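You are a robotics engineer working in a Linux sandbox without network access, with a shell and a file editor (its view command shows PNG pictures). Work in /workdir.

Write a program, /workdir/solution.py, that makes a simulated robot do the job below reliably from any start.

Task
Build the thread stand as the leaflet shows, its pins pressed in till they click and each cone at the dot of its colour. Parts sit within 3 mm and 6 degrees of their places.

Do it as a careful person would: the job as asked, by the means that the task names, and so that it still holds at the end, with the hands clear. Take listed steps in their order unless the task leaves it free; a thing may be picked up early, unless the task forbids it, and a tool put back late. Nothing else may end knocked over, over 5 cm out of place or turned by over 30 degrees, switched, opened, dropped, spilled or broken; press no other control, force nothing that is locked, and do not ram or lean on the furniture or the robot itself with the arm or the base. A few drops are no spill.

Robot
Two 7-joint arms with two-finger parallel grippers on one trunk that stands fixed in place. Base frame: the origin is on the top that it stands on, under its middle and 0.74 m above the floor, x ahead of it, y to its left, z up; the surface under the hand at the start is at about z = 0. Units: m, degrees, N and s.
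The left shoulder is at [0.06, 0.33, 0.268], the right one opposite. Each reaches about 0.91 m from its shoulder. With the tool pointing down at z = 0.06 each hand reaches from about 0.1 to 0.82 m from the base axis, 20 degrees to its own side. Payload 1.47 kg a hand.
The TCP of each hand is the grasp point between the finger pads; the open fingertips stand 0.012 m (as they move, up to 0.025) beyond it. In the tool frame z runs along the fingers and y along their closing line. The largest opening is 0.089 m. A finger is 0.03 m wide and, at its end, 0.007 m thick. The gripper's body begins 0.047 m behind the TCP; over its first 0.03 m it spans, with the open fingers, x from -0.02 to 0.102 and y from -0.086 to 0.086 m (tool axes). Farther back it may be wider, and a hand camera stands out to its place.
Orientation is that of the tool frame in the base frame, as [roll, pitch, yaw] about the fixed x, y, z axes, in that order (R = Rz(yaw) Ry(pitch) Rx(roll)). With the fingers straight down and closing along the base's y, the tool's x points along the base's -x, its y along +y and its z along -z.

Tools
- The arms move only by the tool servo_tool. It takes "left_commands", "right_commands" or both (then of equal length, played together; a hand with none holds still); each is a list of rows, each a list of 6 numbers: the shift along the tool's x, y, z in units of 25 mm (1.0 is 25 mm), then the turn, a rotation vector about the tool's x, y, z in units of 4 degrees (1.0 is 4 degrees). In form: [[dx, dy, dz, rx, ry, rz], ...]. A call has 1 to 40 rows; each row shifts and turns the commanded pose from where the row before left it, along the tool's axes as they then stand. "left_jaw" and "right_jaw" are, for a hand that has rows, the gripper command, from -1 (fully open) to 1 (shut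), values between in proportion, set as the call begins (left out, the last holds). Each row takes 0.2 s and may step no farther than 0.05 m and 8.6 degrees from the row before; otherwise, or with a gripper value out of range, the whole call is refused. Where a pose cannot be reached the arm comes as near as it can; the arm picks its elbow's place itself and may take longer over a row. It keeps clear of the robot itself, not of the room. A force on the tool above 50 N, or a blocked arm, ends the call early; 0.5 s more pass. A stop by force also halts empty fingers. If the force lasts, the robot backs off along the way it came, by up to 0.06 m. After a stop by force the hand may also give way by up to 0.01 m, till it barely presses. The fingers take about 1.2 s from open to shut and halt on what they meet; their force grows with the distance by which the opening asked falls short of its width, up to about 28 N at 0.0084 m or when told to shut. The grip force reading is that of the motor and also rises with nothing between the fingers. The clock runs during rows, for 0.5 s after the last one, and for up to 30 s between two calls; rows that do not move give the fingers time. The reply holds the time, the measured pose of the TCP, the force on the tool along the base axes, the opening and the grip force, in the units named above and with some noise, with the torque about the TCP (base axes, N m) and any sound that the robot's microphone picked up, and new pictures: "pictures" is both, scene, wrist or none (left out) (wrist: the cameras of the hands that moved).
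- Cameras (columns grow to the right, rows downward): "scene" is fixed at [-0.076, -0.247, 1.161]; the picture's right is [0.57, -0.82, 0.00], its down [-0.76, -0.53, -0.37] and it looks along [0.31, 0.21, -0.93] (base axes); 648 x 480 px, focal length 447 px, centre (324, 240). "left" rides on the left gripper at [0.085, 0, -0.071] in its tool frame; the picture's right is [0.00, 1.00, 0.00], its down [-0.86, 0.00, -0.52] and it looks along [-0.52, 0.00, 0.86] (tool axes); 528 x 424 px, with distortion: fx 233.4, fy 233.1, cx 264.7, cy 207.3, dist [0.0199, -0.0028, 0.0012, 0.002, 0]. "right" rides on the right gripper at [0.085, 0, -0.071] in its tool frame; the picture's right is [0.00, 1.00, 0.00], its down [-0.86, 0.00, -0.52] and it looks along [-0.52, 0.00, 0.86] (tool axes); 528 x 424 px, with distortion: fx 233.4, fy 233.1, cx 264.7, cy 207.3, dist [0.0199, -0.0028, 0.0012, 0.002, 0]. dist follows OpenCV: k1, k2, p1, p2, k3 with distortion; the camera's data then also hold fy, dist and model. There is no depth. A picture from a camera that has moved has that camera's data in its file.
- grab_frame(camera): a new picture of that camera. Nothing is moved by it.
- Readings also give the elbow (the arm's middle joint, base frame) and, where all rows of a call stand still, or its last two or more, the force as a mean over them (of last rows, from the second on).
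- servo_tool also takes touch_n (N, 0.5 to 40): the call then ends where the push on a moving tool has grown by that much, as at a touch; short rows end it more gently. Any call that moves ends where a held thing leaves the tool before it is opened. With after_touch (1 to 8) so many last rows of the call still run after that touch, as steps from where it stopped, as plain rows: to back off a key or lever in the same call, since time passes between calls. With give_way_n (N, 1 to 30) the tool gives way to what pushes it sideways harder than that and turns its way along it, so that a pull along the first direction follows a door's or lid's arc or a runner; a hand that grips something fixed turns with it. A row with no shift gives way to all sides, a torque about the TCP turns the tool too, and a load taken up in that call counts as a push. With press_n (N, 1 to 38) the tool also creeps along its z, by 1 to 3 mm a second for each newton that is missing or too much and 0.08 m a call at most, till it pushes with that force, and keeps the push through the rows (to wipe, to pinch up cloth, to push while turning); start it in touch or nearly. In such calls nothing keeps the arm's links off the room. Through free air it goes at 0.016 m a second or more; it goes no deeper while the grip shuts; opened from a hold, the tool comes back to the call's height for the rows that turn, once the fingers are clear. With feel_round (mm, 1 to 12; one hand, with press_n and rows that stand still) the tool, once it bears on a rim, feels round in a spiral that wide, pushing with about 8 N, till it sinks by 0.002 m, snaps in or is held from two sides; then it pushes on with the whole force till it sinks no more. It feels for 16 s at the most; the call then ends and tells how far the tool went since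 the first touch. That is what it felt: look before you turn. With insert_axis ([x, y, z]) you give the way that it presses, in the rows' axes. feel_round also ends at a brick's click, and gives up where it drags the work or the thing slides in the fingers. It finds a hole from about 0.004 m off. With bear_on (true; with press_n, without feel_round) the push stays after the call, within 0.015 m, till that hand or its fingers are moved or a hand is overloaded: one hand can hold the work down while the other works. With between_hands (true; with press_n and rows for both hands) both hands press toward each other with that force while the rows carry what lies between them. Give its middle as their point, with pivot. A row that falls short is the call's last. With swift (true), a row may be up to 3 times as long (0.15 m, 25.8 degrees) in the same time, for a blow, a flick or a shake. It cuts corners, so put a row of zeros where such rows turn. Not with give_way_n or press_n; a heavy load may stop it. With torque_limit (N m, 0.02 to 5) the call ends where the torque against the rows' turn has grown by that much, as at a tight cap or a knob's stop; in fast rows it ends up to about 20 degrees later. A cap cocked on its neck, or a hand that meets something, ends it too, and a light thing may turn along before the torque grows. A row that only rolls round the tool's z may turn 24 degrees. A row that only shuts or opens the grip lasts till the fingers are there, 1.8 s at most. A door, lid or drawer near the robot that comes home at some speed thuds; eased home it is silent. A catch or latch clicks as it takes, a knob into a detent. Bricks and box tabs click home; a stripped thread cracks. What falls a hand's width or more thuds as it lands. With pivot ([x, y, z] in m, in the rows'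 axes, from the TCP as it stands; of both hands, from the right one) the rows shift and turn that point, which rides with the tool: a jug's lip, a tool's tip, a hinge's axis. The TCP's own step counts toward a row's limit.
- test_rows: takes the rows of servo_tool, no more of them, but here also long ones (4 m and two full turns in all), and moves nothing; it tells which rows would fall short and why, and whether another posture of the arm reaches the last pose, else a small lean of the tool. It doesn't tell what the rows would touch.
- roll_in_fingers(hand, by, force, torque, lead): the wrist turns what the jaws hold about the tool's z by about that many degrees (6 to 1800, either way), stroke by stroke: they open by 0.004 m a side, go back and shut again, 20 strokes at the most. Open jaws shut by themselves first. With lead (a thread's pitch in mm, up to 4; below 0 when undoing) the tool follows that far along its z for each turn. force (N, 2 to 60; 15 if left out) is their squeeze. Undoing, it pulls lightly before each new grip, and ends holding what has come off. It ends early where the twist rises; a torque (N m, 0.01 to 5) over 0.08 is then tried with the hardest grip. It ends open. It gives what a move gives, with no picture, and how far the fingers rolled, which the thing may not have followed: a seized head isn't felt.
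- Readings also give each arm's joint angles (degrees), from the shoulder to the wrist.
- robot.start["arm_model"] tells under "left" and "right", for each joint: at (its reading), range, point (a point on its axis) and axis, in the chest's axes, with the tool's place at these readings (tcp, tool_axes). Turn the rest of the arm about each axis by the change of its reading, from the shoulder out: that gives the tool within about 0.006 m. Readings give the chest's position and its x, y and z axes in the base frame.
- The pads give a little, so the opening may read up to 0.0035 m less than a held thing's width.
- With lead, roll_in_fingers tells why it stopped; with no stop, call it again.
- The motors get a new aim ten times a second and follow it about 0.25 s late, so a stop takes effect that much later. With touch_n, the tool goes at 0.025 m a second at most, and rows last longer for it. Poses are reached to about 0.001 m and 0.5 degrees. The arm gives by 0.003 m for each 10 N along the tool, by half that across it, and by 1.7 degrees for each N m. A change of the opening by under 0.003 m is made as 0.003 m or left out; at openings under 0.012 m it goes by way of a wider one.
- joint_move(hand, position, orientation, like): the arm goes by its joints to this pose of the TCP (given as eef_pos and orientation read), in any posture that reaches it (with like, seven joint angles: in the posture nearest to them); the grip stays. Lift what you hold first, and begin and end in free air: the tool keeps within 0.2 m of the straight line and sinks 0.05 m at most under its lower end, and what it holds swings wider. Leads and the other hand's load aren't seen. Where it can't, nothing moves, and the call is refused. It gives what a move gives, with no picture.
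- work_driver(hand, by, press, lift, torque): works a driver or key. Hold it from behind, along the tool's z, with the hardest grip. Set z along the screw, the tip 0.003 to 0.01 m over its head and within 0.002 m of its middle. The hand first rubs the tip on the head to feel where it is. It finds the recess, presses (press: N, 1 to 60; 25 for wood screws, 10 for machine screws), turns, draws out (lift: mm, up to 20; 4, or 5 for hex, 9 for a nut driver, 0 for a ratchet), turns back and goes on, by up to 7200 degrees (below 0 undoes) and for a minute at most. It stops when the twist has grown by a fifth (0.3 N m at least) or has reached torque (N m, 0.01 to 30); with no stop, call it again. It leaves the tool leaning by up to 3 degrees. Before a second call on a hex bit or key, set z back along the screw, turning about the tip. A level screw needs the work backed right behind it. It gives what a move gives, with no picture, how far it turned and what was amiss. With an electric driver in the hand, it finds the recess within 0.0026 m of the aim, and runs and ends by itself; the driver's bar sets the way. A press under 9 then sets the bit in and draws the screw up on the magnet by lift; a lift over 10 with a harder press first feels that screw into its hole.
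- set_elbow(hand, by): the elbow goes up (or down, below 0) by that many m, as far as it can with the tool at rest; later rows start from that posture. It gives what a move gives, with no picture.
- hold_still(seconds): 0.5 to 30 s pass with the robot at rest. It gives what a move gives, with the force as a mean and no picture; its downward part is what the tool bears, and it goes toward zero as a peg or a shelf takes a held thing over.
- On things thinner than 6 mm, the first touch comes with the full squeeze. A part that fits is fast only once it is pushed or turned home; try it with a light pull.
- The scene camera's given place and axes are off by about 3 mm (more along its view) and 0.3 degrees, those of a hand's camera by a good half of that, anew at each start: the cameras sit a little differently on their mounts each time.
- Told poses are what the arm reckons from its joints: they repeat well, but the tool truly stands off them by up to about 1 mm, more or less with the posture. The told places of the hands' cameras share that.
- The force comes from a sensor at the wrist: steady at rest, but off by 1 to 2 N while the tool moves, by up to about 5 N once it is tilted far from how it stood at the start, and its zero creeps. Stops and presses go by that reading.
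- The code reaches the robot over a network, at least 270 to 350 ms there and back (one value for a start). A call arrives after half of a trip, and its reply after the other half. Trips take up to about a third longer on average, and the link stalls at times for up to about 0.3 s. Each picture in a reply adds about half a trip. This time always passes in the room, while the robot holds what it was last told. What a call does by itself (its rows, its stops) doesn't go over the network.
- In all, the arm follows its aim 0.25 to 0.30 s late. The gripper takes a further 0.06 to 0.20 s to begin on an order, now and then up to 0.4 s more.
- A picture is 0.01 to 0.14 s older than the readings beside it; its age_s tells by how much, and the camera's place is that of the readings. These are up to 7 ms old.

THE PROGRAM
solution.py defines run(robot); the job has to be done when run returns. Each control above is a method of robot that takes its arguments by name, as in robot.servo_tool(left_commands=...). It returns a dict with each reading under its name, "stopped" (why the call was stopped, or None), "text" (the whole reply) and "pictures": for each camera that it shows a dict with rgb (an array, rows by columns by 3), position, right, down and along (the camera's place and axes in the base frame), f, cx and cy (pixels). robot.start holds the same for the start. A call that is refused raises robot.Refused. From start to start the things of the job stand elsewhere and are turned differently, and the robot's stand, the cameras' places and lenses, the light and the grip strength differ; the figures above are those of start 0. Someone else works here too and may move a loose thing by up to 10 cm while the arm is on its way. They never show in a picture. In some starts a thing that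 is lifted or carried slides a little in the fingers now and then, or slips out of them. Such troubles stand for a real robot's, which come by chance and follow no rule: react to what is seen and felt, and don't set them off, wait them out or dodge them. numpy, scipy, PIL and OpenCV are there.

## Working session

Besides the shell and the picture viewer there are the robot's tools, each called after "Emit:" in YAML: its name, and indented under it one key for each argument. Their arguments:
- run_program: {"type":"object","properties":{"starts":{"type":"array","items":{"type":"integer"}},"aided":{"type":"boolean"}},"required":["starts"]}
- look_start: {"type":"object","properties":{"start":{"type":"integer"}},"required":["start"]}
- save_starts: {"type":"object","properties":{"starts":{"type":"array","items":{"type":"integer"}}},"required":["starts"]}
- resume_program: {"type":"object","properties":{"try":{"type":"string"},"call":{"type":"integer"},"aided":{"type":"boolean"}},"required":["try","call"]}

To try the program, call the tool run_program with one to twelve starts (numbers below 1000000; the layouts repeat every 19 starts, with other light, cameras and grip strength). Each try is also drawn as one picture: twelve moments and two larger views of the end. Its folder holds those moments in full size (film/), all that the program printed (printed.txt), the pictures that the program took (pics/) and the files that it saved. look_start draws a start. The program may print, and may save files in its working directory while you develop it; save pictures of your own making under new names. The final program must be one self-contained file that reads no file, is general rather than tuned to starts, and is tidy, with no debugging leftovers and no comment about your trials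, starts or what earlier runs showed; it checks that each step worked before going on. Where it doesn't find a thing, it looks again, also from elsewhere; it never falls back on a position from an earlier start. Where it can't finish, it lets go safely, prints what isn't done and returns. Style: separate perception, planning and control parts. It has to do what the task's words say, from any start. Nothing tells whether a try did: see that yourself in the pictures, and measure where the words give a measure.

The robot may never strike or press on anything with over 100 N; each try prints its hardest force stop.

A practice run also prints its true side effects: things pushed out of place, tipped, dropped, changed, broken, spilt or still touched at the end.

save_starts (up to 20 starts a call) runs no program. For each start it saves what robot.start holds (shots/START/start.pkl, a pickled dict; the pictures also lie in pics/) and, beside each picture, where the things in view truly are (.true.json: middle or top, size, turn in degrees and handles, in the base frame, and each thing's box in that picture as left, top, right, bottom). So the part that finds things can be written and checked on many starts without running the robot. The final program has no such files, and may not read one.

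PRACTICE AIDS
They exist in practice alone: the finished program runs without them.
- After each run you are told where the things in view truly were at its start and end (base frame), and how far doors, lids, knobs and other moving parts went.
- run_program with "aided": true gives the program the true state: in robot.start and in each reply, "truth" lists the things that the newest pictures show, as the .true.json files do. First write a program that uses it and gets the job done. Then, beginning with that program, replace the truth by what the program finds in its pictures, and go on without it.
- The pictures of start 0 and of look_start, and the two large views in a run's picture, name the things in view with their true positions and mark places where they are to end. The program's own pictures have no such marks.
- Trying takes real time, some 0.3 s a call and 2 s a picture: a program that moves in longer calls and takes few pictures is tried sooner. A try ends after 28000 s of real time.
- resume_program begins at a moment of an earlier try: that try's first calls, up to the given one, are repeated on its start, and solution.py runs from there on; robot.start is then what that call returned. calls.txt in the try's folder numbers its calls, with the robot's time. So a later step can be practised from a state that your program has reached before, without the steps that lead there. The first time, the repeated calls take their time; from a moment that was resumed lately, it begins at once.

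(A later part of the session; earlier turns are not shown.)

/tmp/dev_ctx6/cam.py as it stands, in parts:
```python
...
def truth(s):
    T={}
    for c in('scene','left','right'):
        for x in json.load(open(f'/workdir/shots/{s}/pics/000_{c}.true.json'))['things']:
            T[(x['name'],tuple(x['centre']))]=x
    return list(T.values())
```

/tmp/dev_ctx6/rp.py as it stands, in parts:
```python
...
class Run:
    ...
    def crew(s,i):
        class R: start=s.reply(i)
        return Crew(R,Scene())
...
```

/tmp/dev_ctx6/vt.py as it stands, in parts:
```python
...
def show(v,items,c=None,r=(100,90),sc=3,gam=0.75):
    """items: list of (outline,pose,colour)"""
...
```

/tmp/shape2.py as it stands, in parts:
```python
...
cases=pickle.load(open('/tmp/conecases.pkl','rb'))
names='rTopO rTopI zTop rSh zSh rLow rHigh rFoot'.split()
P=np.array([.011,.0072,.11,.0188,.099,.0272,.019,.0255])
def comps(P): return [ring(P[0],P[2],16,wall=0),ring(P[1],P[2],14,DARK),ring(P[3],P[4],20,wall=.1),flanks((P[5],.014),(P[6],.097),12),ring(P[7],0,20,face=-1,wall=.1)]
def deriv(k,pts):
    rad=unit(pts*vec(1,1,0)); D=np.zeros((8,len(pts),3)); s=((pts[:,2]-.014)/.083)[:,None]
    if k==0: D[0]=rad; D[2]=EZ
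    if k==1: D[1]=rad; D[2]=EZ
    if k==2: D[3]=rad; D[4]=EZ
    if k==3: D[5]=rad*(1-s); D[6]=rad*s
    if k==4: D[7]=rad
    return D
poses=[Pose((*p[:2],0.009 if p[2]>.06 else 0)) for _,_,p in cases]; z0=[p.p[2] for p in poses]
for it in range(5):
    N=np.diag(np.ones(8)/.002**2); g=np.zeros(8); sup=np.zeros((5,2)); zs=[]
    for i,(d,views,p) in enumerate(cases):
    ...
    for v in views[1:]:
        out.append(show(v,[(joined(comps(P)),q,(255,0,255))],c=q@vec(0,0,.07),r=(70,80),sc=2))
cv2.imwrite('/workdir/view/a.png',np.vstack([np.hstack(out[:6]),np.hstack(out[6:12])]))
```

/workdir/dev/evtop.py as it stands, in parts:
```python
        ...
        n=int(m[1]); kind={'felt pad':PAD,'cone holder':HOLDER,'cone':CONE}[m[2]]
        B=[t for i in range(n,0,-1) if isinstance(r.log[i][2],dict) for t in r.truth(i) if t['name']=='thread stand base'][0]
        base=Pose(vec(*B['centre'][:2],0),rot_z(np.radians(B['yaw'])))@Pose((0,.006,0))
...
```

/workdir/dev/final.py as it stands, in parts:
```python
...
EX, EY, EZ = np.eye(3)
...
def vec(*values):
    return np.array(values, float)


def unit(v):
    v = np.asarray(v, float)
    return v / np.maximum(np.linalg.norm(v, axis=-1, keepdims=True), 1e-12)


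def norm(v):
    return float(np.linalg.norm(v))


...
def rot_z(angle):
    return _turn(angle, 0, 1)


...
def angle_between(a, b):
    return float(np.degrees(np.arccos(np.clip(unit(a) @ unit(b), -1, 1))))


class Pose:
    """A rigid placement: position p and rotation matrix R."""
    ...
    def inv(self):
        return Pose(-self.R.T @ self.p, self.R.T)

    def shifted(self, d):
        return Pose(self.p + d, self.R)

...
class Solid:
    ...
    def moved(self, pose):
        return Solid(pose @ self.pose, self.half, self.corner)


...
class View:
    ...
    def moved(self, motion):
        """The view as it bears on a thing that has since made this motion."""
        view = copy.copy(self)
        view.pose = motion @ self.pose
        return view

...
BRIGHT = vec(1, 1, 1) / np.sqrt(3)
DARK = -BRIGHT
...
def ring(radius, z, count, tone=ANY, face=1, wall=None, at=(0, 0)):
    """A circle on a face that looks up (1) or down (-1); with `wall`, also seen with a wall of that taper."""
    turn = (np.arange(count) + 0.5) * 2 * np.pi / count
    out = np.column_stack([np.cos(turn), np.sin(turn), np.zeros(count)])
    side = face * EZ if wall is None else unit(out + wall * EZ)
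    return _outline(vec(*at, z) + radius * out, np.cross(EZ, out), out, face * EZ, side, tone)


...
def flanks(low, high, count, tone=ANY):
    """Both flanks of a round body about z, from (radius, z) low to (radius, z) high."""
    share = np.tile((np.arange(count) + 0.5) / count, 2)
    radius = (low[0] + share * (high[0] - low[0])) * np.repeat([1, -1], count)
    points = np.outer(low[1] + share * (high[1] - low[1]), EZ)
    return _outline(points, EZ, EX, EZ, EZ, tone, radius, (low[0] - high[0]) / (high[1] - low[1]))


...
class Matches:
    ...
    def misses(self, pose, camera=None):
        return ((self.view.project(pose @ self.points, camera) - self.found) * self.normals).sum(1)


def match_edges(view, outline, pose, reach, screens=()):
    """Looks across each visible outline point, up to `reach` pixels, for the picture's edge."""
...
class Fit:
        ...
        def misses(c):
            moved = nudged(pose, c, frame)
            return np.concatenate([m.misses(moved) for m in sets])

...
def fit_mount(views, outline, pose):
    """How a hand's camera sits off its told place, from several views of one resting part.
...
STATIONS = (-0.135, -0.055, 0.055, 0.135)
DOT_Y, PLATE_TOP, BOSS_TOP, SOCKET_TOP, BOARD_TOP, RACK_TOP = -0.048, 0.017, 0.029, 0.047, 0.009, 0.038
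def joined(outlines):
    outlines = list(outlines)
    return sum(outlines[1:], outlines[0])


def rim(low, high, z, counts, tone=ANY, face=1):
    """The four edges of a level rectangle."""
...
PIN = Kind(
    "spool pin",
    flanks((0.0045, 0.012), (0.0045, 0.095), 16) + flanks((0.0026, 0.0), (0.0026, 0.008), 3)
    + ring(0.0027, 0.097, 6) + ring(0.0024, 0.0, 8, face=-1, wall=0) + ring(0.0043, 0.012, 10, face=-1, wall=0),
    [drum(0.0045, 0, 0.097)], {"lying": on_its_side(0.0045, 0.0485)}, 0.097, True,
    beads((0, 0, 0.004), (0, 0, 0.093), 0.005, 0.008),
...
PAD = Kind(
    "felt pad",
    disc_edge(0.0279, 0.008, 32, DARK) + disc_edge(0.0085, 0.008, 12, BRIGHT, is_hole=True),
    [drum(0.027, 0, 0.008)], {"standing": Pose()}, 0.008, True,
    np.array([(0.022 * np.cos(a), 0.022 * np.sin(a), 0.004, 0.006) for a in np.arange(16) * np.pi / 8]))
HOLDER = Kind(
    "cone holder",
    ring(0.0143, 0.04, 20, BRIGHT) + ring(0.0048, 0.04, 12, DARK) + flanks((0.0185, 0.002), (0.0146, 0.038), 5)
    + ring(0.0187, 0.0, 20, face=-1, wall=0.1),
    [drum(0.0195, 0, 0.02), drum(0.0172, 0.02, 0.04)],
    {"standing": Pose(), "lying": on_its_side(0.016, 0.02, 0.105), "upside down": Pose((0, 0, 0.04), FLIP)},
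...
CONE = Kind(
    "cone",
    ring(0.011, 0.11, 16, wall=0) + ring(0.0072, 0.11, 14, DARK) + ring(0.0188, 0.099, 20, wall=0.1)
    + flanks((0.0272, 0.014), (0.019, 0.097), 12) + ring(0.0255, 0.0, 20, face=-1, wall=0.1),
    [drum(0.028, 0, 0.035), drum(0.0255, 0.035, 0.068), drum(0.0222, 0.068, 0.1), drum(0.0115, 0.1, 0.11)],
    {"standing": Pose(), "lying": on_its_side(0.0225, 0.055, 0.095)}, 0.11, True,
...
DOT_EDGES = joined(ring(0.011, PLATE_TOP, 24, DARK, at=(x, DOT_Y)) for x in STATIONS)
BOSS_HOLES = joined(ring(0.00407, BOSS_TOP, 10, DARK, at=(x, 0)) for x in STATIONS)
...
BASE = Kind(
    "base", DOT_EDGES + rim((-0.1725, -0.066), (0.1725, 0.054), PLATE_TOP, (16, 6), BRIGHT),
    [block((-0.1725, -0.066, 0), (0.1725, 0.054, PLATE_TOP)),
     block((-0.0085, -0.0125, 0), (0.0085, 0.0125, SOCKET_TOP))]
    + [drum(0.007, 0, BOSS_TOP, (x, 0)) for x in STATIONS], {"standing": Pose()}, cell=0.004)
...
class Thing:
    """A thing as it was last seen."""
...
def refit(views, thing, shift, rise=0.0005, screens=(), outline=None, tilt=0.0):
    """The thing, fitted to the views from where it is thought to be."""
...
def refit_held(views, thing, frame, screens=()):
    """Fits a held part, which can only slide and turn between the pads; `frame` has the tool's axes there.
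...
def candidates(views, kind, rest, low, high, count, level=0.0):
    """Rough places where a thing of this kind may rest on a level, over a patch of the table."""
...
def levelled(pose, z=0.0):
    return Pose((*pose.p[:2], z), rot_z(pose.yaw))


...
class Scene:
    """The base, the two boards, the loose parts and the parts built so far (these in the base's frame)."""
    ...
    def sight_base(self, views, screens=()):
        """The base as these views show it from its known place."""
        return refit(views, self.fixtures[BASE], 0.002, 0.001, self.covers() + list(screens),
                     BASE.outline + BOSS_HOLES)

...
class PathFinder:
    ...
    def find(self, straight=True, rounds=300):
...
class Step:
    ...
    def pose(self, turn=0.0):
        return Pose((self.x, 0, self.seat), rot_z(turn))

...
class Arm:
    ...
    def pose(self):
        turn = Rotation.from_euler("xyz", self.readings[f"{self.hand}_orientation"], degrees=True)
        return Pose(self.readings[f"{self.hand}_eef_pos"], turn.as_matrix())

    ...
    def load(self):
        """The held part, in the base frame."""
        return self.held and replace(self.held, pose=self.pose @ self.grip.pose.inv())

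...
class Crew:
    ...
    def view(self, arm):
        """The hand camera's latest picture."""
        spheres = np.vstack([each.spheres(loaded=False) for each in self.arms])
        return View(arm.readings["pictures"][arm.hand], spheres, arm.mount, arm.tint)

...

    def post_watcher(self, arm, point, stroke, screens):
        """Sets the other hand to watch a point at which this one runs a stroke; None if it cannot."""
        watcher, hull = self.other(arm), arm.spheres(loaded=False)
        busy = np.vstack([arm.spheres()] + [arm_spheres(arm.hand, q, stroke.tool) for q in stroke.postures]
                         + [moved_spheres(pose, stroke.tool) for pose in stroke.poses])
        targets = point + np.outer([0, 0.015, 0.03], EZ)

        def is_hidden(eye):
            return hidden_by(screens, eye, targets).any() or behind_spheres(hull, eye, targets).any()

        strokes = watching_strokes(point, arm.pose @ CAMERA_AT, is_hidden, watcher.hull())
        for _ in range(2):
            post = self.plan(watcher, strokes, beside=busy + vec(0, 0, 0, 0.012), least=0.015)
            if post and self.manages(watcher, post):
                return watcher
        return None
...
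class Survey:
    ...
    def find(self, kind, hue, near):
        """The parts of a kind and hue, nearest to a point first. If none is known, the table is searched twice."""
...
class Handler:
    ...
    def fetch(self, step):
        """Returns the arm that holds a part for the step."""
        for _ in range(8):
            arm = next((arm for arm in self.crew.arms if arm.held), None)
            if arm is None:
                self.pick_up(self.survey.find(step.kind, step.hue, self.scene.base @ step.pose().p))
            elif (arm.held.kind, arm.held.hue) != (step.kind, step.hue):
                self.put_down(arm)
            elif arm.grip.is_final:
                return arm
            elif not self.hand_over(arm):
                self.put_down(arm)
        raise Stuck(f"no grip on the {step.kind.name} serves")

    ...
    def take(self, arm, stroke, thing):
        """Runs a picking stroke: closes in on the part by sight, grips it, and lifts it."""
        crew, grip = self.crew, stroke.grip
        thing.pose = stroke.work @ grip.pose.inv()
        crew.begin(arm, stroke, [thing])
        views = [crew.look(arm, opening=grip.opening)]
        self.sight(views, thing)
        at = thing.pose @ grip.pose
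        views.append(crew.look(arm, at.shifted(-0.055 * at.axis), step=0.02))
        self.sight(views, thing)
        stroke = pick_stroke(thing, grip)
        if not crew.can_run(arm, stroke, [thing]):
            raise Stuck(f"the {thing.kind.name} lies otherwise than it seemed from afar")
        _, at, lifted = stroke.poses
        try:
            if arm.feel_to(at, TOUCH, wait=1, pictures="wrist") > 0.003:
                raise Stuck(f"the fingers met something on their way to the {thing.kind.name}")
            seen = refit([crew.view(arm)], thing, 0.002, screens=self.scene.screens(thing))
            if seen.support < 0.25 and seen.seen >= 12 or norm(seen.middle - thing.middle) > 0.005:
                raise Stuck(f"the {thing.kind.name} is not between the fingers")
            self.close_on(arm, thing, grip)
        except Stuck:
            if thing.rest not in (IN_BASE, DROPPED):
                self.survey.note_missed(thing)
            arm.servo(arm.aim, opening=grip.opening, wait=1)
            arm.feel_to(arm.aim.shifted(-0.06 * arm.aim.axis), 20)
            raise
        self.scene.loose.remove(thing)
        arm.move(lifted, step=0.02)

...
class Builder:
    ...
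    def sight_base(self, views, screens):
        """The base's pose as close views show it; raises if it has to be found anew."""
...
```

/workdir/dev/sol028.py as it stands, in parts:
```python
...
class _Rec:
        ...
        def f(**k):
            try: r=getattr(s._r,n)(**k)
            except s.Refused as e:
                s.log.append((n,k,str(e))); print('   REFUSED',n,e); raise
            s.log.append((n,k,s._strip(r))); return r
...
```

View /workdir/view/a.png

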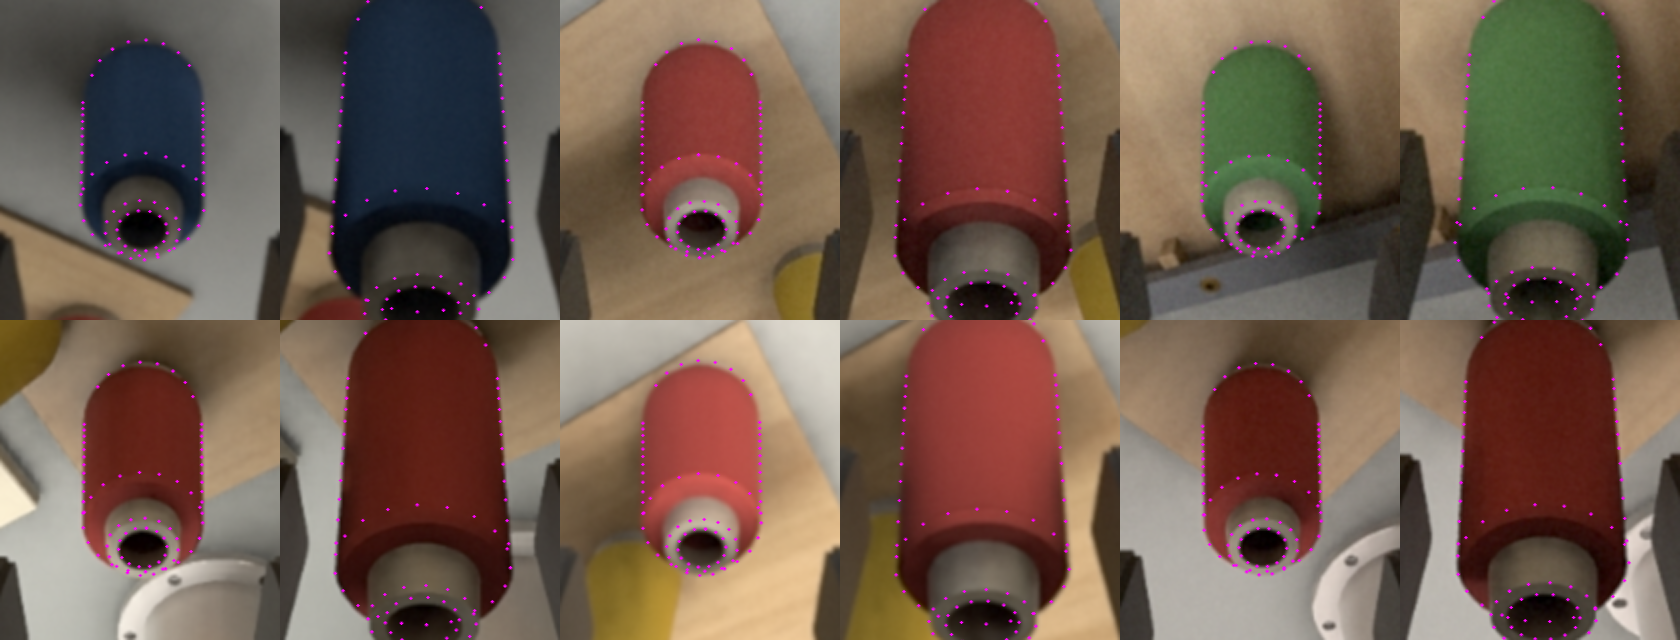

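```bash
cd /workdir; sed -i 's/range(5):/range(12):/; s/^P=np.array.*/P=np.array([.0105,.0072,.1103,.0189,.0986,.0277,.019,.0262])/' /tmp/shape2.py; dev/py < /tmp/shape2.py | sed 's/np.float64//g' | tail -3; dev/py <<'E'
cases=pickle.load(open('/tmp/conecases.pkl','rb'))
out=[]
for i in (12,20,33,47,60,70):
    d,views,p=cases[i]
    q=Pose((*p[:2],0.009 if p[2]>.06 else 0))
    out.append(show(views[1],[],c=q@vec(0,0,.055),r=(42,65),sc=6,gam=.6))
cv2.imwrite('/workdir/view/a.png',np.hstack(out[:4]))
E
```

```text
{'rTopO': (10.47), 'rTopI': (7.19), 'zTop': (110.53), 'rSh': (18.91), 'zSh': (98.5), 'rLow': (27.67), 'rHigh': (18.98), 'rFoot': (26.24)} sup [0.87 0.93 0.72 0.94 0.62] z 0.09905166995460643 0.4000765358556033
{'rTopO': (10.47), 'rTopI': (7.19), 'zTop': (110.53), 'rSh': (18.91), 'zSh': (98.5), 'rLow': (27.67), 'rHigh': (18.98), 'rFoot': (26.24)} sup [0.87 0.93 0.72 0.94 0.62] z 0.09904022414408428 0.4010002474425231
{'rTopO': (10.47), 'rTopI': (7.19), 'zTop': (110.53), 'rSh': (18.91), 'zSh': (98.5), 'rLow': (27.67), 'rHigh': (18.98), 'rFoot': (26.24)} sup [0.87 0.93 0.72 0.94 0.62] z 0.0982984539946395 0.40081967018022613
```

View /workdir/view/a.png

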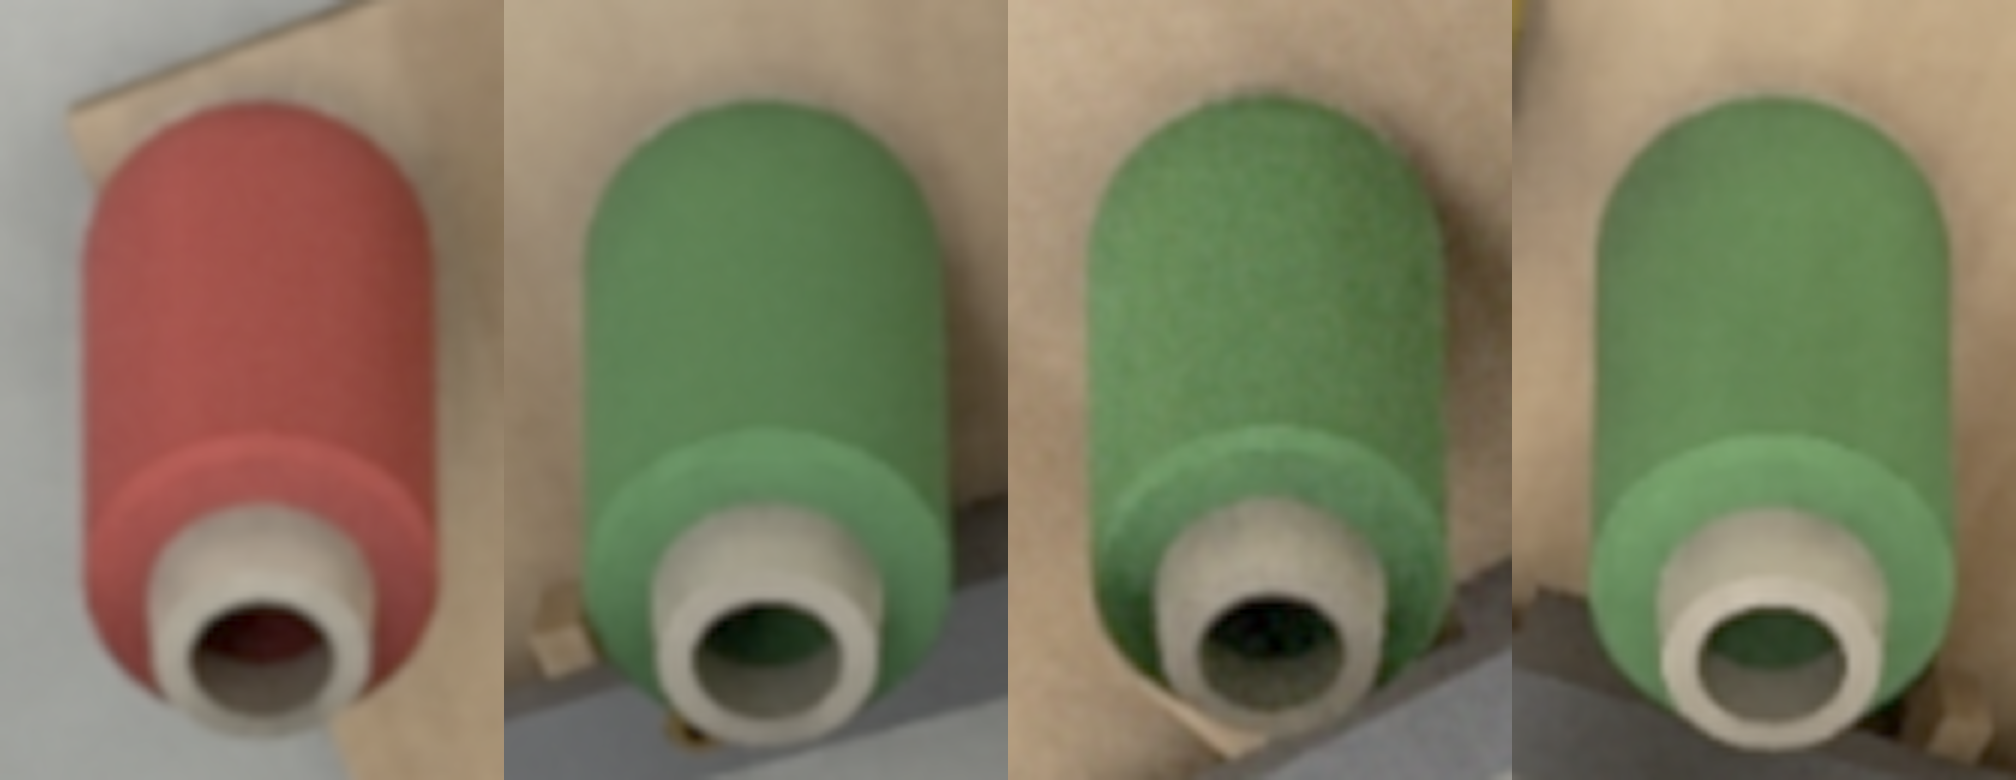

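```bash
cd /workdir; python3 - <<'E'
s=open('/tmp/shape2.py').read()
s=s.replace("rHigh rFoot'","rHigh rFoot zFoot'").replace(".019,.0262])",".019,.028,.009])").replace("ring(P[7],0,20,face=-1,wall=.1)","ring(P[7],P[8],20,face=-1,wall=.1)")
s=s.replace("np.zeros((8,","np.zeros((9,").replace("D[7]=rad","D[7]=rad; D[8]=EZ").replace("np.ones(8)","np.ones(9)").replace("np.zeros(8)","np.zeros(9)").replace("range(12)","range(8)")
s=s.replace("c=q@vec(0,0,.07),r=(70,80),sc=2","c=q@vec(0,0,.01),r=(45,40),sc=3")
open('/tmp/shape3.py','w').write(s)
E
dev/py < /tmp/shape3.py | sed 's/np.float64//g' | tail -8
```

```text
{'rTopO': (10.5), 'rTopI': (7.2), 'zTop': (110.3), 'rSh': (18.9), 'zSh': (98.6), 'rLow': (27.7), 'rHigh': (19.0), 'rFoot': (28.0), 'zFoot': (9.0)} sup [0.57 0.59 0.6  0.92 0.48] z -0.000993552418232719 0.18066546276354442
{'rTopO': (10.5), 'rTopI': (7.18), 'zTop': (110.48), 'rSh': (18.91), 'zSh': (98.56), 'rLow': (27.68), 'rHigh': (18.99), 'rFoot': (27.6), 'zFoot': (8.09)} sup [0.72 0.77 0.66 0.94 0.54] z 0.05152684283545562 0.2831876152953251
{'rTopO': (10.48), 'rTopI': (7.18), 'zTop': (110.57), 'rSh': (18.91), 'zSh': (98.61), 'rLow': (27.68), 'rHigh': (18.99), 'rFoot': (27.5), 'zFoot': (8.7)} sup [0.82 0.88 0.7  0.94 0.64] z 0.03286358525522441 0.3427085217556815
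{'rTopO': (10.47), 'rTopI': (7.18), 'zTop': (110.62), 'rSh': (18.9), 'zSh': (98.66), 'rLow': (27.68), 'rHigh': (18.99), 'rFoot': (27.62), 'zFoot': (10.78)} sup [0.83 0.9  0.71 0.94 0.69] z -0.01755491965189047 0.3692158704894796
{'rTopO': (10.47), 'rTopI': (7.18), 'zTop': (110.63), 'rSh': (18.9), 'zSh': (98.67), 'rLow': (27.67), 'rHigh': (18.98), 'rFoot': (27.77), 'zFoot': (12.53)} sup [0.85 0.92 0.71 0.94 0.84] z -0.05006453023911691 0.3803475031823307
{'rTopO': (10.47), 'rTopI': (7.18), 'zTop': (110.63), 'rSh': (18.9), 'zSh': (98.65), 'rLow': (27.67), 'rHigh': (18.98), 'rFoot': (27.78), 'zFoot': (12.76)} sup [0.86 0.92 0.72 0.94 0.91] z -0.018143086889511578 0.38646816557276525
{'rTopO': (10.47), 'rTopI': (7.18), 'zTop': (110.64), 'rSh': (18.9), 'zSh': (98.65), 'rLow': (27.67), 'rHigh': (18.98), 'rFoot': (27.78), 'zFoot': (12.82)} sup [0.86 0.93 0.72 0.94 0.92] z 0.002793695347313708 0.39570087576621854
{'rTopO': (10.47), 'rTopI': (7.18), 'zTop': (110.65), 'rSh': (18.9), 'zSh': (98.65), 'rLow': (27.67), 'rHigh': (18.98), 'rFoot': (27.78), 'zFoot': (12.85)} sup [0.86 0.93 0.72 0.94 0.92] z 0.0063466829180973345 0.40128924695538293
```

View /workdir/view/a.png

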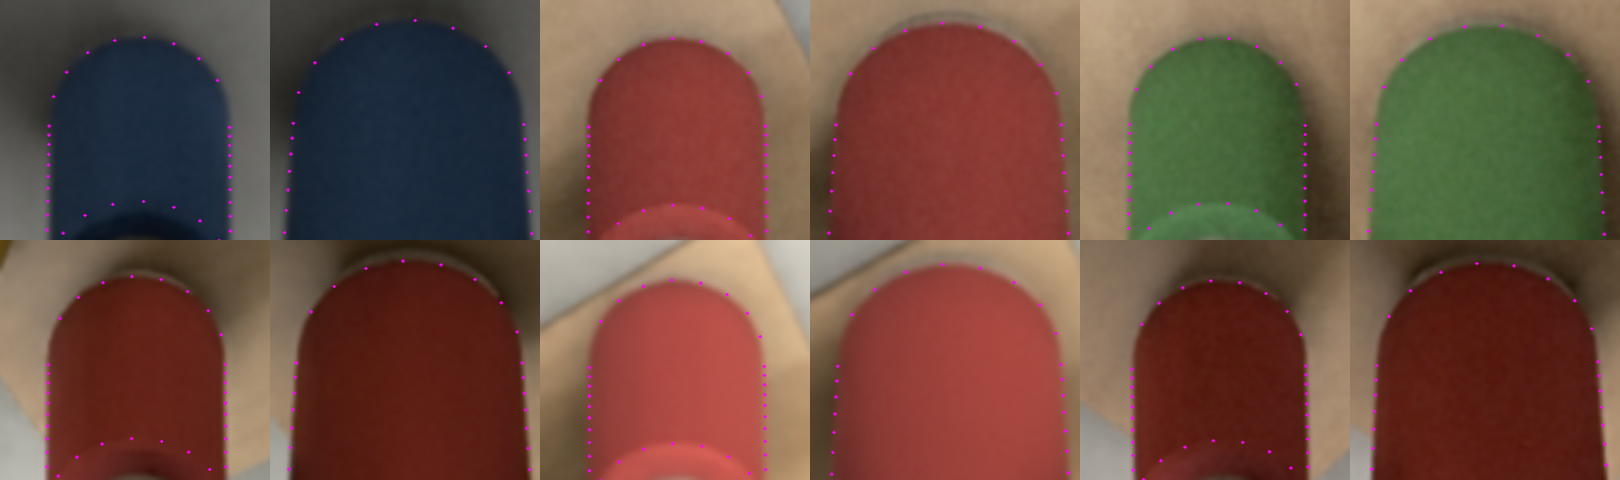

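```bash
cd /workdir; cat > /tmp/bshape.py <<'E'
import glob,random
random.seed(1)
cases=[]
for d in sorted(glob.glob('/workdir/runs/02[38]_*')):
    R=Run(d.split('/')[-1])
    T=R.text
    end=T.find('cone holder 4: done')
    b=re.findall(r'#(\d+) fit_mount \d views .* base \[([^\]]*)\]',T)
    ns=[int(n) for n,s,k in re.findall(r'#(\d+) sight_base \[[^\]]*\] s([\d.]+)/(\d+)',T[:end]) if float(s)>.8 and 90<int(k)<175]
    ns=[n for n in ns if len(R.log[n][2]['pictures'])==1]
    sc=Scene()
    for n in random.sample(ns,min(7,len(ns))):
        v=R.view(n); p=np.array(b[-1][1].split(),float)/1e3
        c=candidates([v],BASE,'standing',p[:2]-.012,p[:2]+.012,3)
        if not c: continue
        t=max((refit([v],t,.004,.002) for t in c),key=weight_of)
        if t.support>.6: cases.append((d,n,v,t.pose))
pickle.dump(cases,open('/tmp/basecases.pkl','wb')); print(len(cases))
E
time dev/py < /tmp/bshape.py; cat > /tmp/bshape2.py <<'E'
np.set_printoptions(precision=2)
cases=pickle.load(open('/tmp/basecases.pkl','rb'))
names='y0 y1 xh zRim rDot'.split()
P=np.array([-.066,.054,.1725,.017,.011])
def comps(P):
    r=rim((-P[2],P[0]),(P[2],P[1]),P[3],(16,6),BRIGHT)
    return [r[:16],r[16:32],r[32:],joined(ring(P[4],PLATE_TOP,24,DARK,at=(x,DOT_Y)) for x in STATIONS)]
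def deriv(k,pts):
    D=np.zeros((5,len(pts),3))
    if k<2: D[k]=EY
    if k==2: D[2]=np.sign(pts[:,:1])*EX
    if k<3: D[3]=EZ
    if k==3:
        c=np.array(STATIONS)[np.abs(pts[:,:1]-STATIONS).argmin(1)]; D[4]=unit(np.c_[pts[:,0]-c,pts[:,1]-DOT_Y,0*c])
    return D
poses=[c[3] for c in cases]
for it in range(8):
    N=np.diag(np.ones(5)/.002**2); g=np.zeros(5); sup=np.zeros((4,2)); zs=[]
    for i,(d,n,v,_) in enumerate(cases):
        J=[];r=[];w=[]
        for k,o in enumerate(comps(P)):
            m=match_edges(v,o,poses[i],1.5)
            if not m: continue
            miss=m.misses(poses[i]); f=lambda D:(replace(m,points=m.points+1e-5*D).misses(poses[i])-miss)/1e-5
            J.append(np.column_stack([f(e) for e in np.eye(3)]+[f(np.cross(EZ,m.points))]+[f(D) for D in deriv(k,m.points)])); r.append(miss); w.append(m.weights/(1+(miss/.7)**2)**2/.25)
            sup[k]+=(np.sum(m.weights*np.exp(-.5*(miss/.8)**2)),len(miss))
        J=np.vstack(J); r=np.concatenate(r); w=np.concatenate(w)
        H=J.T@(J*w[:,None]); b=J.T@(w*r); H[:4,:4]+=np.diag([1e4,1e4,1e4,1e3])
        Hi=np.linalg.inv(H[:4,:4]); N+=H[4:,4:]-H[4:,:4]@Hi@H[:4,4:]; g+=b[4:]-H[4:,:4]@Hi@b[:4]
        c=-Hi@b[:4]; poses[i]=poses[i]@Pose(c[:3],rot_z(c[3])); zs.append(poses[i].p[2])
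    if it>1: P=P-np.linalg.solve(N,g)
    print(dict(zip(names,(P*1e3).round(2).tolist())),'sup',sup[:,0]/sup[:,1],'z %.2f %.2f'%(np.mean(zs)*1e3,np.std(zs)*1e3))
E
dev/py < /tmp/bshape2.py
```

```text
156
{'y0': -66.0, 'y1': 54.0, 'xh': 172.5, 'zRim': 17.0, 'rDot': 11.0} sup [0.7  0.68 0.62 0.91] z -0.45 0.80
{'y0': -66.0, 'y1': 54.0, 'xh': 172.5, 'zRim': 17.0, 'rDot': 11.0} sup [0.69 0.67 0.61 0.91] z -0.43 0.82
{'y0': -65.75, 'y1': 53.64, 'xh': 172.12, 'zRim': 16.08, 'rDot': 10.87} sup [0.69 0.66 0.6  0.91] z -0.42 0.83
{'y0': -65.65, 'y1': 53.5, 'xh': 171.98, 'zRim': 15.77, 'rDot': 10.85} sup [0.85 0.8  0.79 0.92] z -0.14 0.63
{'y0': -65.62, 'y1': 53.47, 'xh': 171.95, 'zRim': 15.66, 'rDot': 10.84} sup [0.88 0.83 0.81 0.93] z 0.08 0.58
{'y0': -65.61, 'y1': 53.47, 'xh': 171.94, 'zRim': 15.63, 'rDot': 10.84} sup [0.89 0.84 0.82 0.94] z 0.18 0.56
{'y0': -65.6, 'y1': 53.46, 'xh': 171.94, 'zRim': 15.62, 'rDot': 10.84} sup [0.89 0.84 0.82 0.94] z 0.23 0.56
{'y0': -65.6, 'y1': 53.46, 'xh': 171.94, 'zRim': 15.62, 'rDot': 10.84} sup [0.88 0.84 0.82 0.94] z 0.24 0.56
real	0m25.463s
user	0m24.949s
sys	0m0.576s
```

```bash
cd /workdir/dev; cat p6_survey.py; grep -n "fit_mount" ../runs/028_start167/trace.txt; sed -n 1,12p ../runs/028_start167/trace.txt | cut -c1-150
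```

```text
# =====================================================================================
# The job: looking around
# =====================================================================================

SEARCH_PATCHES = {PIN_BOARD: ((0.22, 0.05), (0.48, 0.58)), CONE_BOARD: ((0.22, -0.62), (0.48, -0.1)),
                  BASE: ((0.12, -0.32), (0.48, 0.28))}
SCANS = {PIN_BOARD: ((PAD, HOLDER), ((-0.03, 0), (0.05, 0.15), (0.05, -0.05))),
         CONE_BOARD: ((CONE, GUIDE), ((-0.11, -0.1), (-0.11, 0.12), (0.04, 0)))}


class NotFound(Stuck):
    """The whole table has been searched in vain."""


class Survey:
    """Finds out where things are, at the start and whenever one is not where it was."""

    def __init__(self, crew):
        self.crew, self.scene = crew, crew.scene
        self.lost = []
        self.missed, self.false_leads = [], []

    def take_stock(self):
        crew, scene = self.crew, self.scene
        wall = (crew.arms[0].spheres() @ vec(0, 1, 0, 1)).max() + 0.012
        crew.unseen = [block((0.2, -1, 0), (1, 1, 0.22)), block((0.52, -1, 0), (1, 1, 0.29)),
                       block((-2, wall, -1), (2, 2, 2))]
        views = [crew.view(arm) for arm in crew.arms if arm.hand in arm.readings["pictures"]]
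        for kind, (low, high) in SEARCH_PATCHES.items():
            self.find_fixture(kind, vec(*low), vec(*high), views)
            scene.furnish()
            crew.unseen = crew.unseen[:1]
        crew.unseen = [block((0.1, -1, 0), (1, 1, 0.12))]
        for arm in crew.arms:
            self.calibrate(arm)
        for board, (kinds, offsets) in SCANS.items():
            middle = scene.fixtures[board].pose.p
            views = crew.views_of(middle, offsets)
            if views:
                scene.adjust_board(views, board)
                scene.furnish()
                for kind in kinds:
                    scene.spot(views, kind, middle - vec(0.07, 0, 0), 0.33)
        for board, (kinds, _) in SCANS.items():
            for kind in kinds:
                self.hunt(kind, scene.fixtures[board].pose.p, lambda: scene.missing(kind) <= 0)
        crew.unseen = []

    def find_fixture(self, kind, low, high, views):
        """Looks for the base or a board in the views so far, then from more places over its patch."""
        if self.scene.spot_fixture(views, kind, low, high):
            return
        middle = vec(*(low + high) / 2, 0)
        for offset in ((0, 0), (0, -0.12), (0, 0.12), (-0.08, 0), (0.06, -0.06), (0.06, 0.06)):
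            for view in self.crew.views_of(middle, [offset], 0.45):
                views.append(view)
                if self.scene.spot_fixture([view], kind, low, high):
                    return
        raise Stuck(f"the {kind.name} is nowhere to be seen")

    def calibrate(self, arm):
        """Learns how the hand's camera sits on its mount by looking at the base from all sides."""
        scene = self.scene
        for _ in range(3):
            yaw, middle = np.degrees(scene.base.yaw), scene.base @ vec(0, -0.03, PLATE_TOP)
            views = [self.crew.look_at(arm, middle, distance, [yaw + side + k for k in (-20, 0, 20)], (lean, 15))
                     for side, lean, distance in ((0, 28, 0.25), (90, 0, 0.27), (180, 28, 0.25), (270, 0, 0.27))]
            views = [view for view in views if view]
            mount, fit = fit_mount(views, DOT_EDGES + BOSS_HOLES, scene.base)
            if len(views) > 1 and fit.support >= 0.72:
                arm.mount = mount
                scene.move_fixture(BASE, fit.pose)
                tint = scene.read_dots(views)
                if scene.dot_hues:
                    arm.tint = tint
                    return
            self.find_anew(BASE)
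        raise Stuck(f"the {arm.hand} camera does not make out the base's dots")

    def note_gone(self, thing):
        """A part is not where it was; if it stood in a slot, its board may have been moved."""
        thing.support = 0.0
        self.lost.append((thing.kind, thing.middle))
        if thing.rest == IN_SLOT:
            self.lost.append((SLOTS[thing.kind][0], thing.middle))

    def has_missed(self, thing):
        return any(thing.is_like(other) for other in self.missed)

    def note_missed(self, thing):
        """A hand has not found a part; a lying rod that is missed twice in one place is a false lead."""
        if self.has_missed(thing):
            self.false_leads.append(thing)
        self.missed.append(thing)
        self.note_gone(thing)

    def note_dropped(self, thing):
        self.scene.note_dropped(thing)
        self.lost.append((thing.kind, thing.middle))

    def find(self, kind, hue, near):
        """The parts of a kind and hue, nearest to a point first. If none is known, the table is searched twice."""
        self.look_for_lost()
        for least in (SURE, DOUBTFUL):
            self.hunt(kind, near, lambda: self.scene.at_hand(kind, hue), least=least)
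            if not self.scene.at_hand(kind, hue):
                self.false_leads = []
        things = self.scene.at_hand(kind, hue)
        if not things:
            raise NotFound(f"no {kind.name} is to be seen")
        return sorted(things, key=lambda thing: norm(thing.middle - near))

    def look_for_lost(self):
        while self.lost:
            kind, point = self.lost.pop()
            if kind in self.scene.fixtures:
                self.find_anew(kind)
            else:
                self.hunt(kind, point, lambda: self.scene.missing(kind) <= 0, 0.3)
                self.scene.forget_unsure(kind)

    def find_anew(self, kind):
        middle = self.scene.fixtures[kind].pose.p
        self.find_fixture(kind, middle[:2] - 0.16, middle[:2] + 0.16, [])
        views = [] if kind is BASE else self.views_across(middle)
        if views:
            self.scene.adjust_board(views, kind)

    def views_across(self, point):
        """Two views of a point from opposite sides."""
        offset = (rot_z(self.crew.random.uniform(0, np.pi)) @ EX)[:2] * 0.07
        return self.crew.views_of(point, (offset, -offset), 0.3)

    def hunt(self, kind, point, found, reach=1.0, least=SURE):
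        """Searches the table for parts of a kind, outwards from a point, until found() holds.

        Hints of a lying rod are followed up if they have the `least` support."""
        board, point = self.scene.fixtures[PIN_BOARD].pose.p, point * vec(1, 1, 0)
        grid = [board + vec(x, y, 0) for x in (-0.24, -0.06, 0.12) for y in np.arange(0.16, -1.0, -0.18)]
        spots = [spot for spot in grid if norm(spot - point) < reach]
        for spot in [point] + sorted(spots, key=lambda spot: norm(spot - point)):
            if found():
                return
            views = self.views_across(spot)
            if views:
                self.scene.spot(views, kind, spot, 0.2)
            if kind in SLOTS and not found():
                hints = [hint for view in views for hint in self.scene.hints(view, kind, spot, 0.2)]
                for hint in sorted(hints, key=lambda hint: -hint.support):
                    if hint.support >= least and not found() and not any(map(hint.is_like, self.false_leads)):
                        self.examine(hint)

    def examine(self, hint):
        """Looks from several sides at what may be a lying rod, until it proves to be one or a false lead."""
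        heading, views = np.degrees(frame_of(hint).yaw), []
        for side in (65, 245, 115, 295):
            view = self.crew.view_of(hint.middle, 0.26, heading + side + vec(-20, 0, 20), (5, 15))
            views += [view] if view else []
            if view and len(views) > 1 and self.scene.confirm(views, hint):
                return
        self.false_leads.append(hint)


7:   . #15 fit_mount 4 views [ 1.9  0.2 -1.5] [-0.5 -3.1 -2.6] s0.83 base [291.3  97.5   0.2]
8:   . #27 fit_mount 4 views [ 1.1 -0.6 -2.2] [-1.4 -2.3 -0.8] s0.93 base [291.3  97.3   0.4]
MODE [4]
   . #0 spot_fixture pin board [363.9 464.1   0. ]
   . #0 spot_fixture cone board False
   . #2 spot_fixture cone board [ 363.  -205.5    0. ]
   . #2 spot_fixture base False
   . #4 spot_fixture base [290.4  97.3   0. ]
   . #15 fit_mount 4 views [ 1.9  0.2 -1.5] [-0.5 -3.1 -2.6] s0.83 base [291.3  97.5   0.2]
   . #27 fit_mount 4 views [ 1.1 -0.6 -2.2] [-1.4 -2.3 -0.8] s0.93 base [291.3  97.3   0.4]
   . #34 adjust_board pin board [363.5 465.    0. ]
   . #34 spot felt pad/st [331.5 519.9  13.1] s0.92/117; felt pad/st [332.  409.9  13.5] s0.91/114; felt pad/st [243.8 409.7  13.9] s0.90/93; felt pad
   . #34 spot cone holder/st [459.3 662.6  20.1] s0.80/133; cone holder/st [418.8 498.4  29.4] s0.75/148; cone holder/st [419.2 431.3  29.4] s0.75/135
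   . #40 adjust_board cone board [ 364.2 -204.8    0. ]
```

```bash
cd /workdir; cat > /tmp/evplace.py <<'E'
import glob
np.set_printoptions(precision=2)
OLD=dict(cone=CONE.outline,base=BASE.outline,dots=DOT_EDGES)
dots=joined(ring(0.01085, PLATE_TOP, 24, DARK, at=(x, DOT_Y)) for x in STATIONS)
def cone(dz): return (ring(0.0105,0.11+dz,16,wall=0)+ring(0.0072,0.11+dz,14,DARK)+ring(0.0189,0.098+dz,20,wall=0.1)+flanks((0.0277,0.0134+dz),(0.019,0.0964+dz),12)
   +ring(0.0278,0.0122+dz,20,face=-1,wall=0.1))
NEW=dict(cone=cone(0),base=dots+rim((-0.172,-0.0656),(0.172,0.0535),0.0157,(16,6),BRIGHT),dots=dots)
MODELS={'old':OLD,'cone':dict(OLD,cone=NEW['cone']),'base':dict(NEW,cone=OLD['cone']),'new':NEW}
res={k:[] for k in MODELS}
for f in sorted(glob.glob('/workdir/runs/02[0578]*/log.pkl')):
    R=Run(f.split('/')[-2]); log=R.log; text=R.text
    T=[R.truth(i) if isinstance(log[i][2],dict) else [] for i in range(len(log))]
    base=[t for tt in T for t in tt if t['name']=='thread stand base']
    if not base: continue
    base=base[-1]
    B=Pose((*base['centre'][:2],0),rot_z(np.radians(base['yaw'])))@Pose((0,.006,0)); found={}
    for tt in T[-350:]:
        for t in tt:
            p=B.inv()@np.array(t['centre']); k=np.argmin(np.abs(np.array(STATIONS)-p[0]))
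            if abs(p[1])<.01 and abs(p[0]-STATIONS[k])<.01: found[t['name'].split()[-1],k]=((p-vec(STATIONS[k],0,0))*1e3,t['tilt'])
    if sum(n=='cone' for n,k in found)<4: continue
    ref=[(STATIONS[k],v[0]) for (n,k),v in found.items() if n in('pin','holder','pad')]
    x=np.array([r[0] for r in ref]); y=np.array([r[1][1] for r in ref]); a=np.clip((x@y)/(x@x),-8.7,8.7)
    cal=[(int(n),int(k),np.array(p.split(),float)/1e3) for n,k,p in re.findall(r'#(\d+) fit_mount (\d) views .* base \[([^\]]*)\]',text)]
    if len(cal)!=2 or norm(cal[0][2]-B.p)>.004: continue
    mounts={}
    for name,M in MODELS.items():
        mounts[name]={}
        for n,k,p in cal:
            hand=list(log[n][2]['pictures'])[0]
            vs=[R.view(i,hand) for i in [i for i in range(n+1) if (i,hand) in R.files][-k:]]
            mounts[name][hand]=fit_mount(vs,M['dots']+BOSS_HOLES,B)[0]
    for k in range(4):
        i=text.find(f'\ncone {k+1}: done'); j=text.rfind('refit_held cone d',0,i)
        if i<0 or j<0 or 'slipped' in text[j:i] or 'INJECT' in text[j:i] or found['cone',k][1]>2: continue
        if 'post_watcher' in text[text.rfind('close_on',0,j):j]: continue
        n=int(re.findall(r'#(\d+) $',text[j-8:j])[0]); hand=list(log[n][2]['pictures'])[0]
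        last=int(re.findall(r'#(\d+) feel_to',text[j:i])[-1])
        if last!=n+4: continue
        tool=lambda i: R.crew(i).arms[hand=='right'].pose
        end=tool(last); v=found['cone',k][0]-vec(0,a*STATIONS[k],0); v[2]=0; e=B.R@v
        for name,M in MODELS.items():
            CONE.outline,BASE.outline=M['cone'],M['base']; R.mounts=mounts[name]
            views=[R.view(q,hand) for q in (n-2,n-1,n)]
            grip=(B@Pose((STATIONS[k],0,0.025))).shifted(e/1e3).inv()@end
            load=Thing(CONE,tool(n)@grip.inv())
            sc=Scene(); sc.fixtures[BASE]=Thing(BASE,B)
            sc.built=[Thing(kind,Pose((x,0,z))) for q,x in enumerate(STATIONS) for kind,z in ((PIN,.017),(PAD,.017),(HOLDER,.029),(CONE,.025)) if kind is not CONE or q<k]
            for q,vw in zip((n-2,n-1,n),views):
                s=sc.sight_base([vw],replace(load,pose=tool(q)@grip.inv()).solids); sc.fixtures[BASE]=Thing(BASE,levelled(s.pose))
            h=refit_held([vw.moved(tool(n)@tool(q).inv()) for q,vw in zip((n-2,n-1,n),views)],load,Pose(load.pose@vec(0,0,.082),tool(n).R))
            mid=end@tool(n).inv()@h.middle
            est=(mid-sc.base@vec(STATIONS[k],0,0))*1e3; est[2]=0
            res[name].append((*(end.R.T@(e-est))[:2],*(end.R.T@e)[:2],h.support,s.support,s.pose.p[2]*1e3,angle_between(h.pose.axis,load.pose.axis),*(end.R.T@(sc.base@vec(STATIONS[k],0,0)-B@vec(STATIONS[k],a*STATIONS[k]/1e3,0))*1e3)[:2]))
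for name,r in res.items():
    r=np.array(r); print(name,len(r),'mean',r.mean(0),'\n      sd',r.std(0),'r95 %.2f max %.2f'%(np.percentile(np.hypot(r[:,0],r[:,1]),95),np.hypot(r[:,0],r[:,1]).max()))
E
time dev/py < /tmp/evplace.py
```

```text
old 74 mean [-0.51 -0.1  -0.77  0.08  0.66  0.89 -0.81  0.38 -0.15 -0.05] 
      sd [0.84 0.68 0.95 0.83 0.06 0.05 0.63 0.59 0.82 0.7 ] r95 2.18 max 2.59
cone 74 mean [-0.13 -0.09 -0.77  0.08  0.79  0.89 -0.81  0.81 -0.15 -0.05] 
      sd [0.78 0.69 0.95 0.83 0.08 0.05 0.63 0.41 0.82 0.7 ] r95 1.96 max 2.32
base 74 mean [-0.26 -0.14 -0.77  0.08  0.66  0.96  0.14  0.37  0.08 -0.08] 
      sd [0.8  0.53 0.95 0.83 0.06 0.05 0.51 0.58 0.75 0.57] r95 1.73 max 2.09
new 74 mean [ 0.17 -0.14 -0.77  0.08  0.79  0.96  0.14  0.8   0.08 -0.08] 
      sd [0.72 0.55 0.95 0.83 0.08 0.05 0.51 0.39 0.75 0.57] r95 1.47 max 2.51
real	2m50.419s
user	2m49.891s
sys	0m0.468s
```

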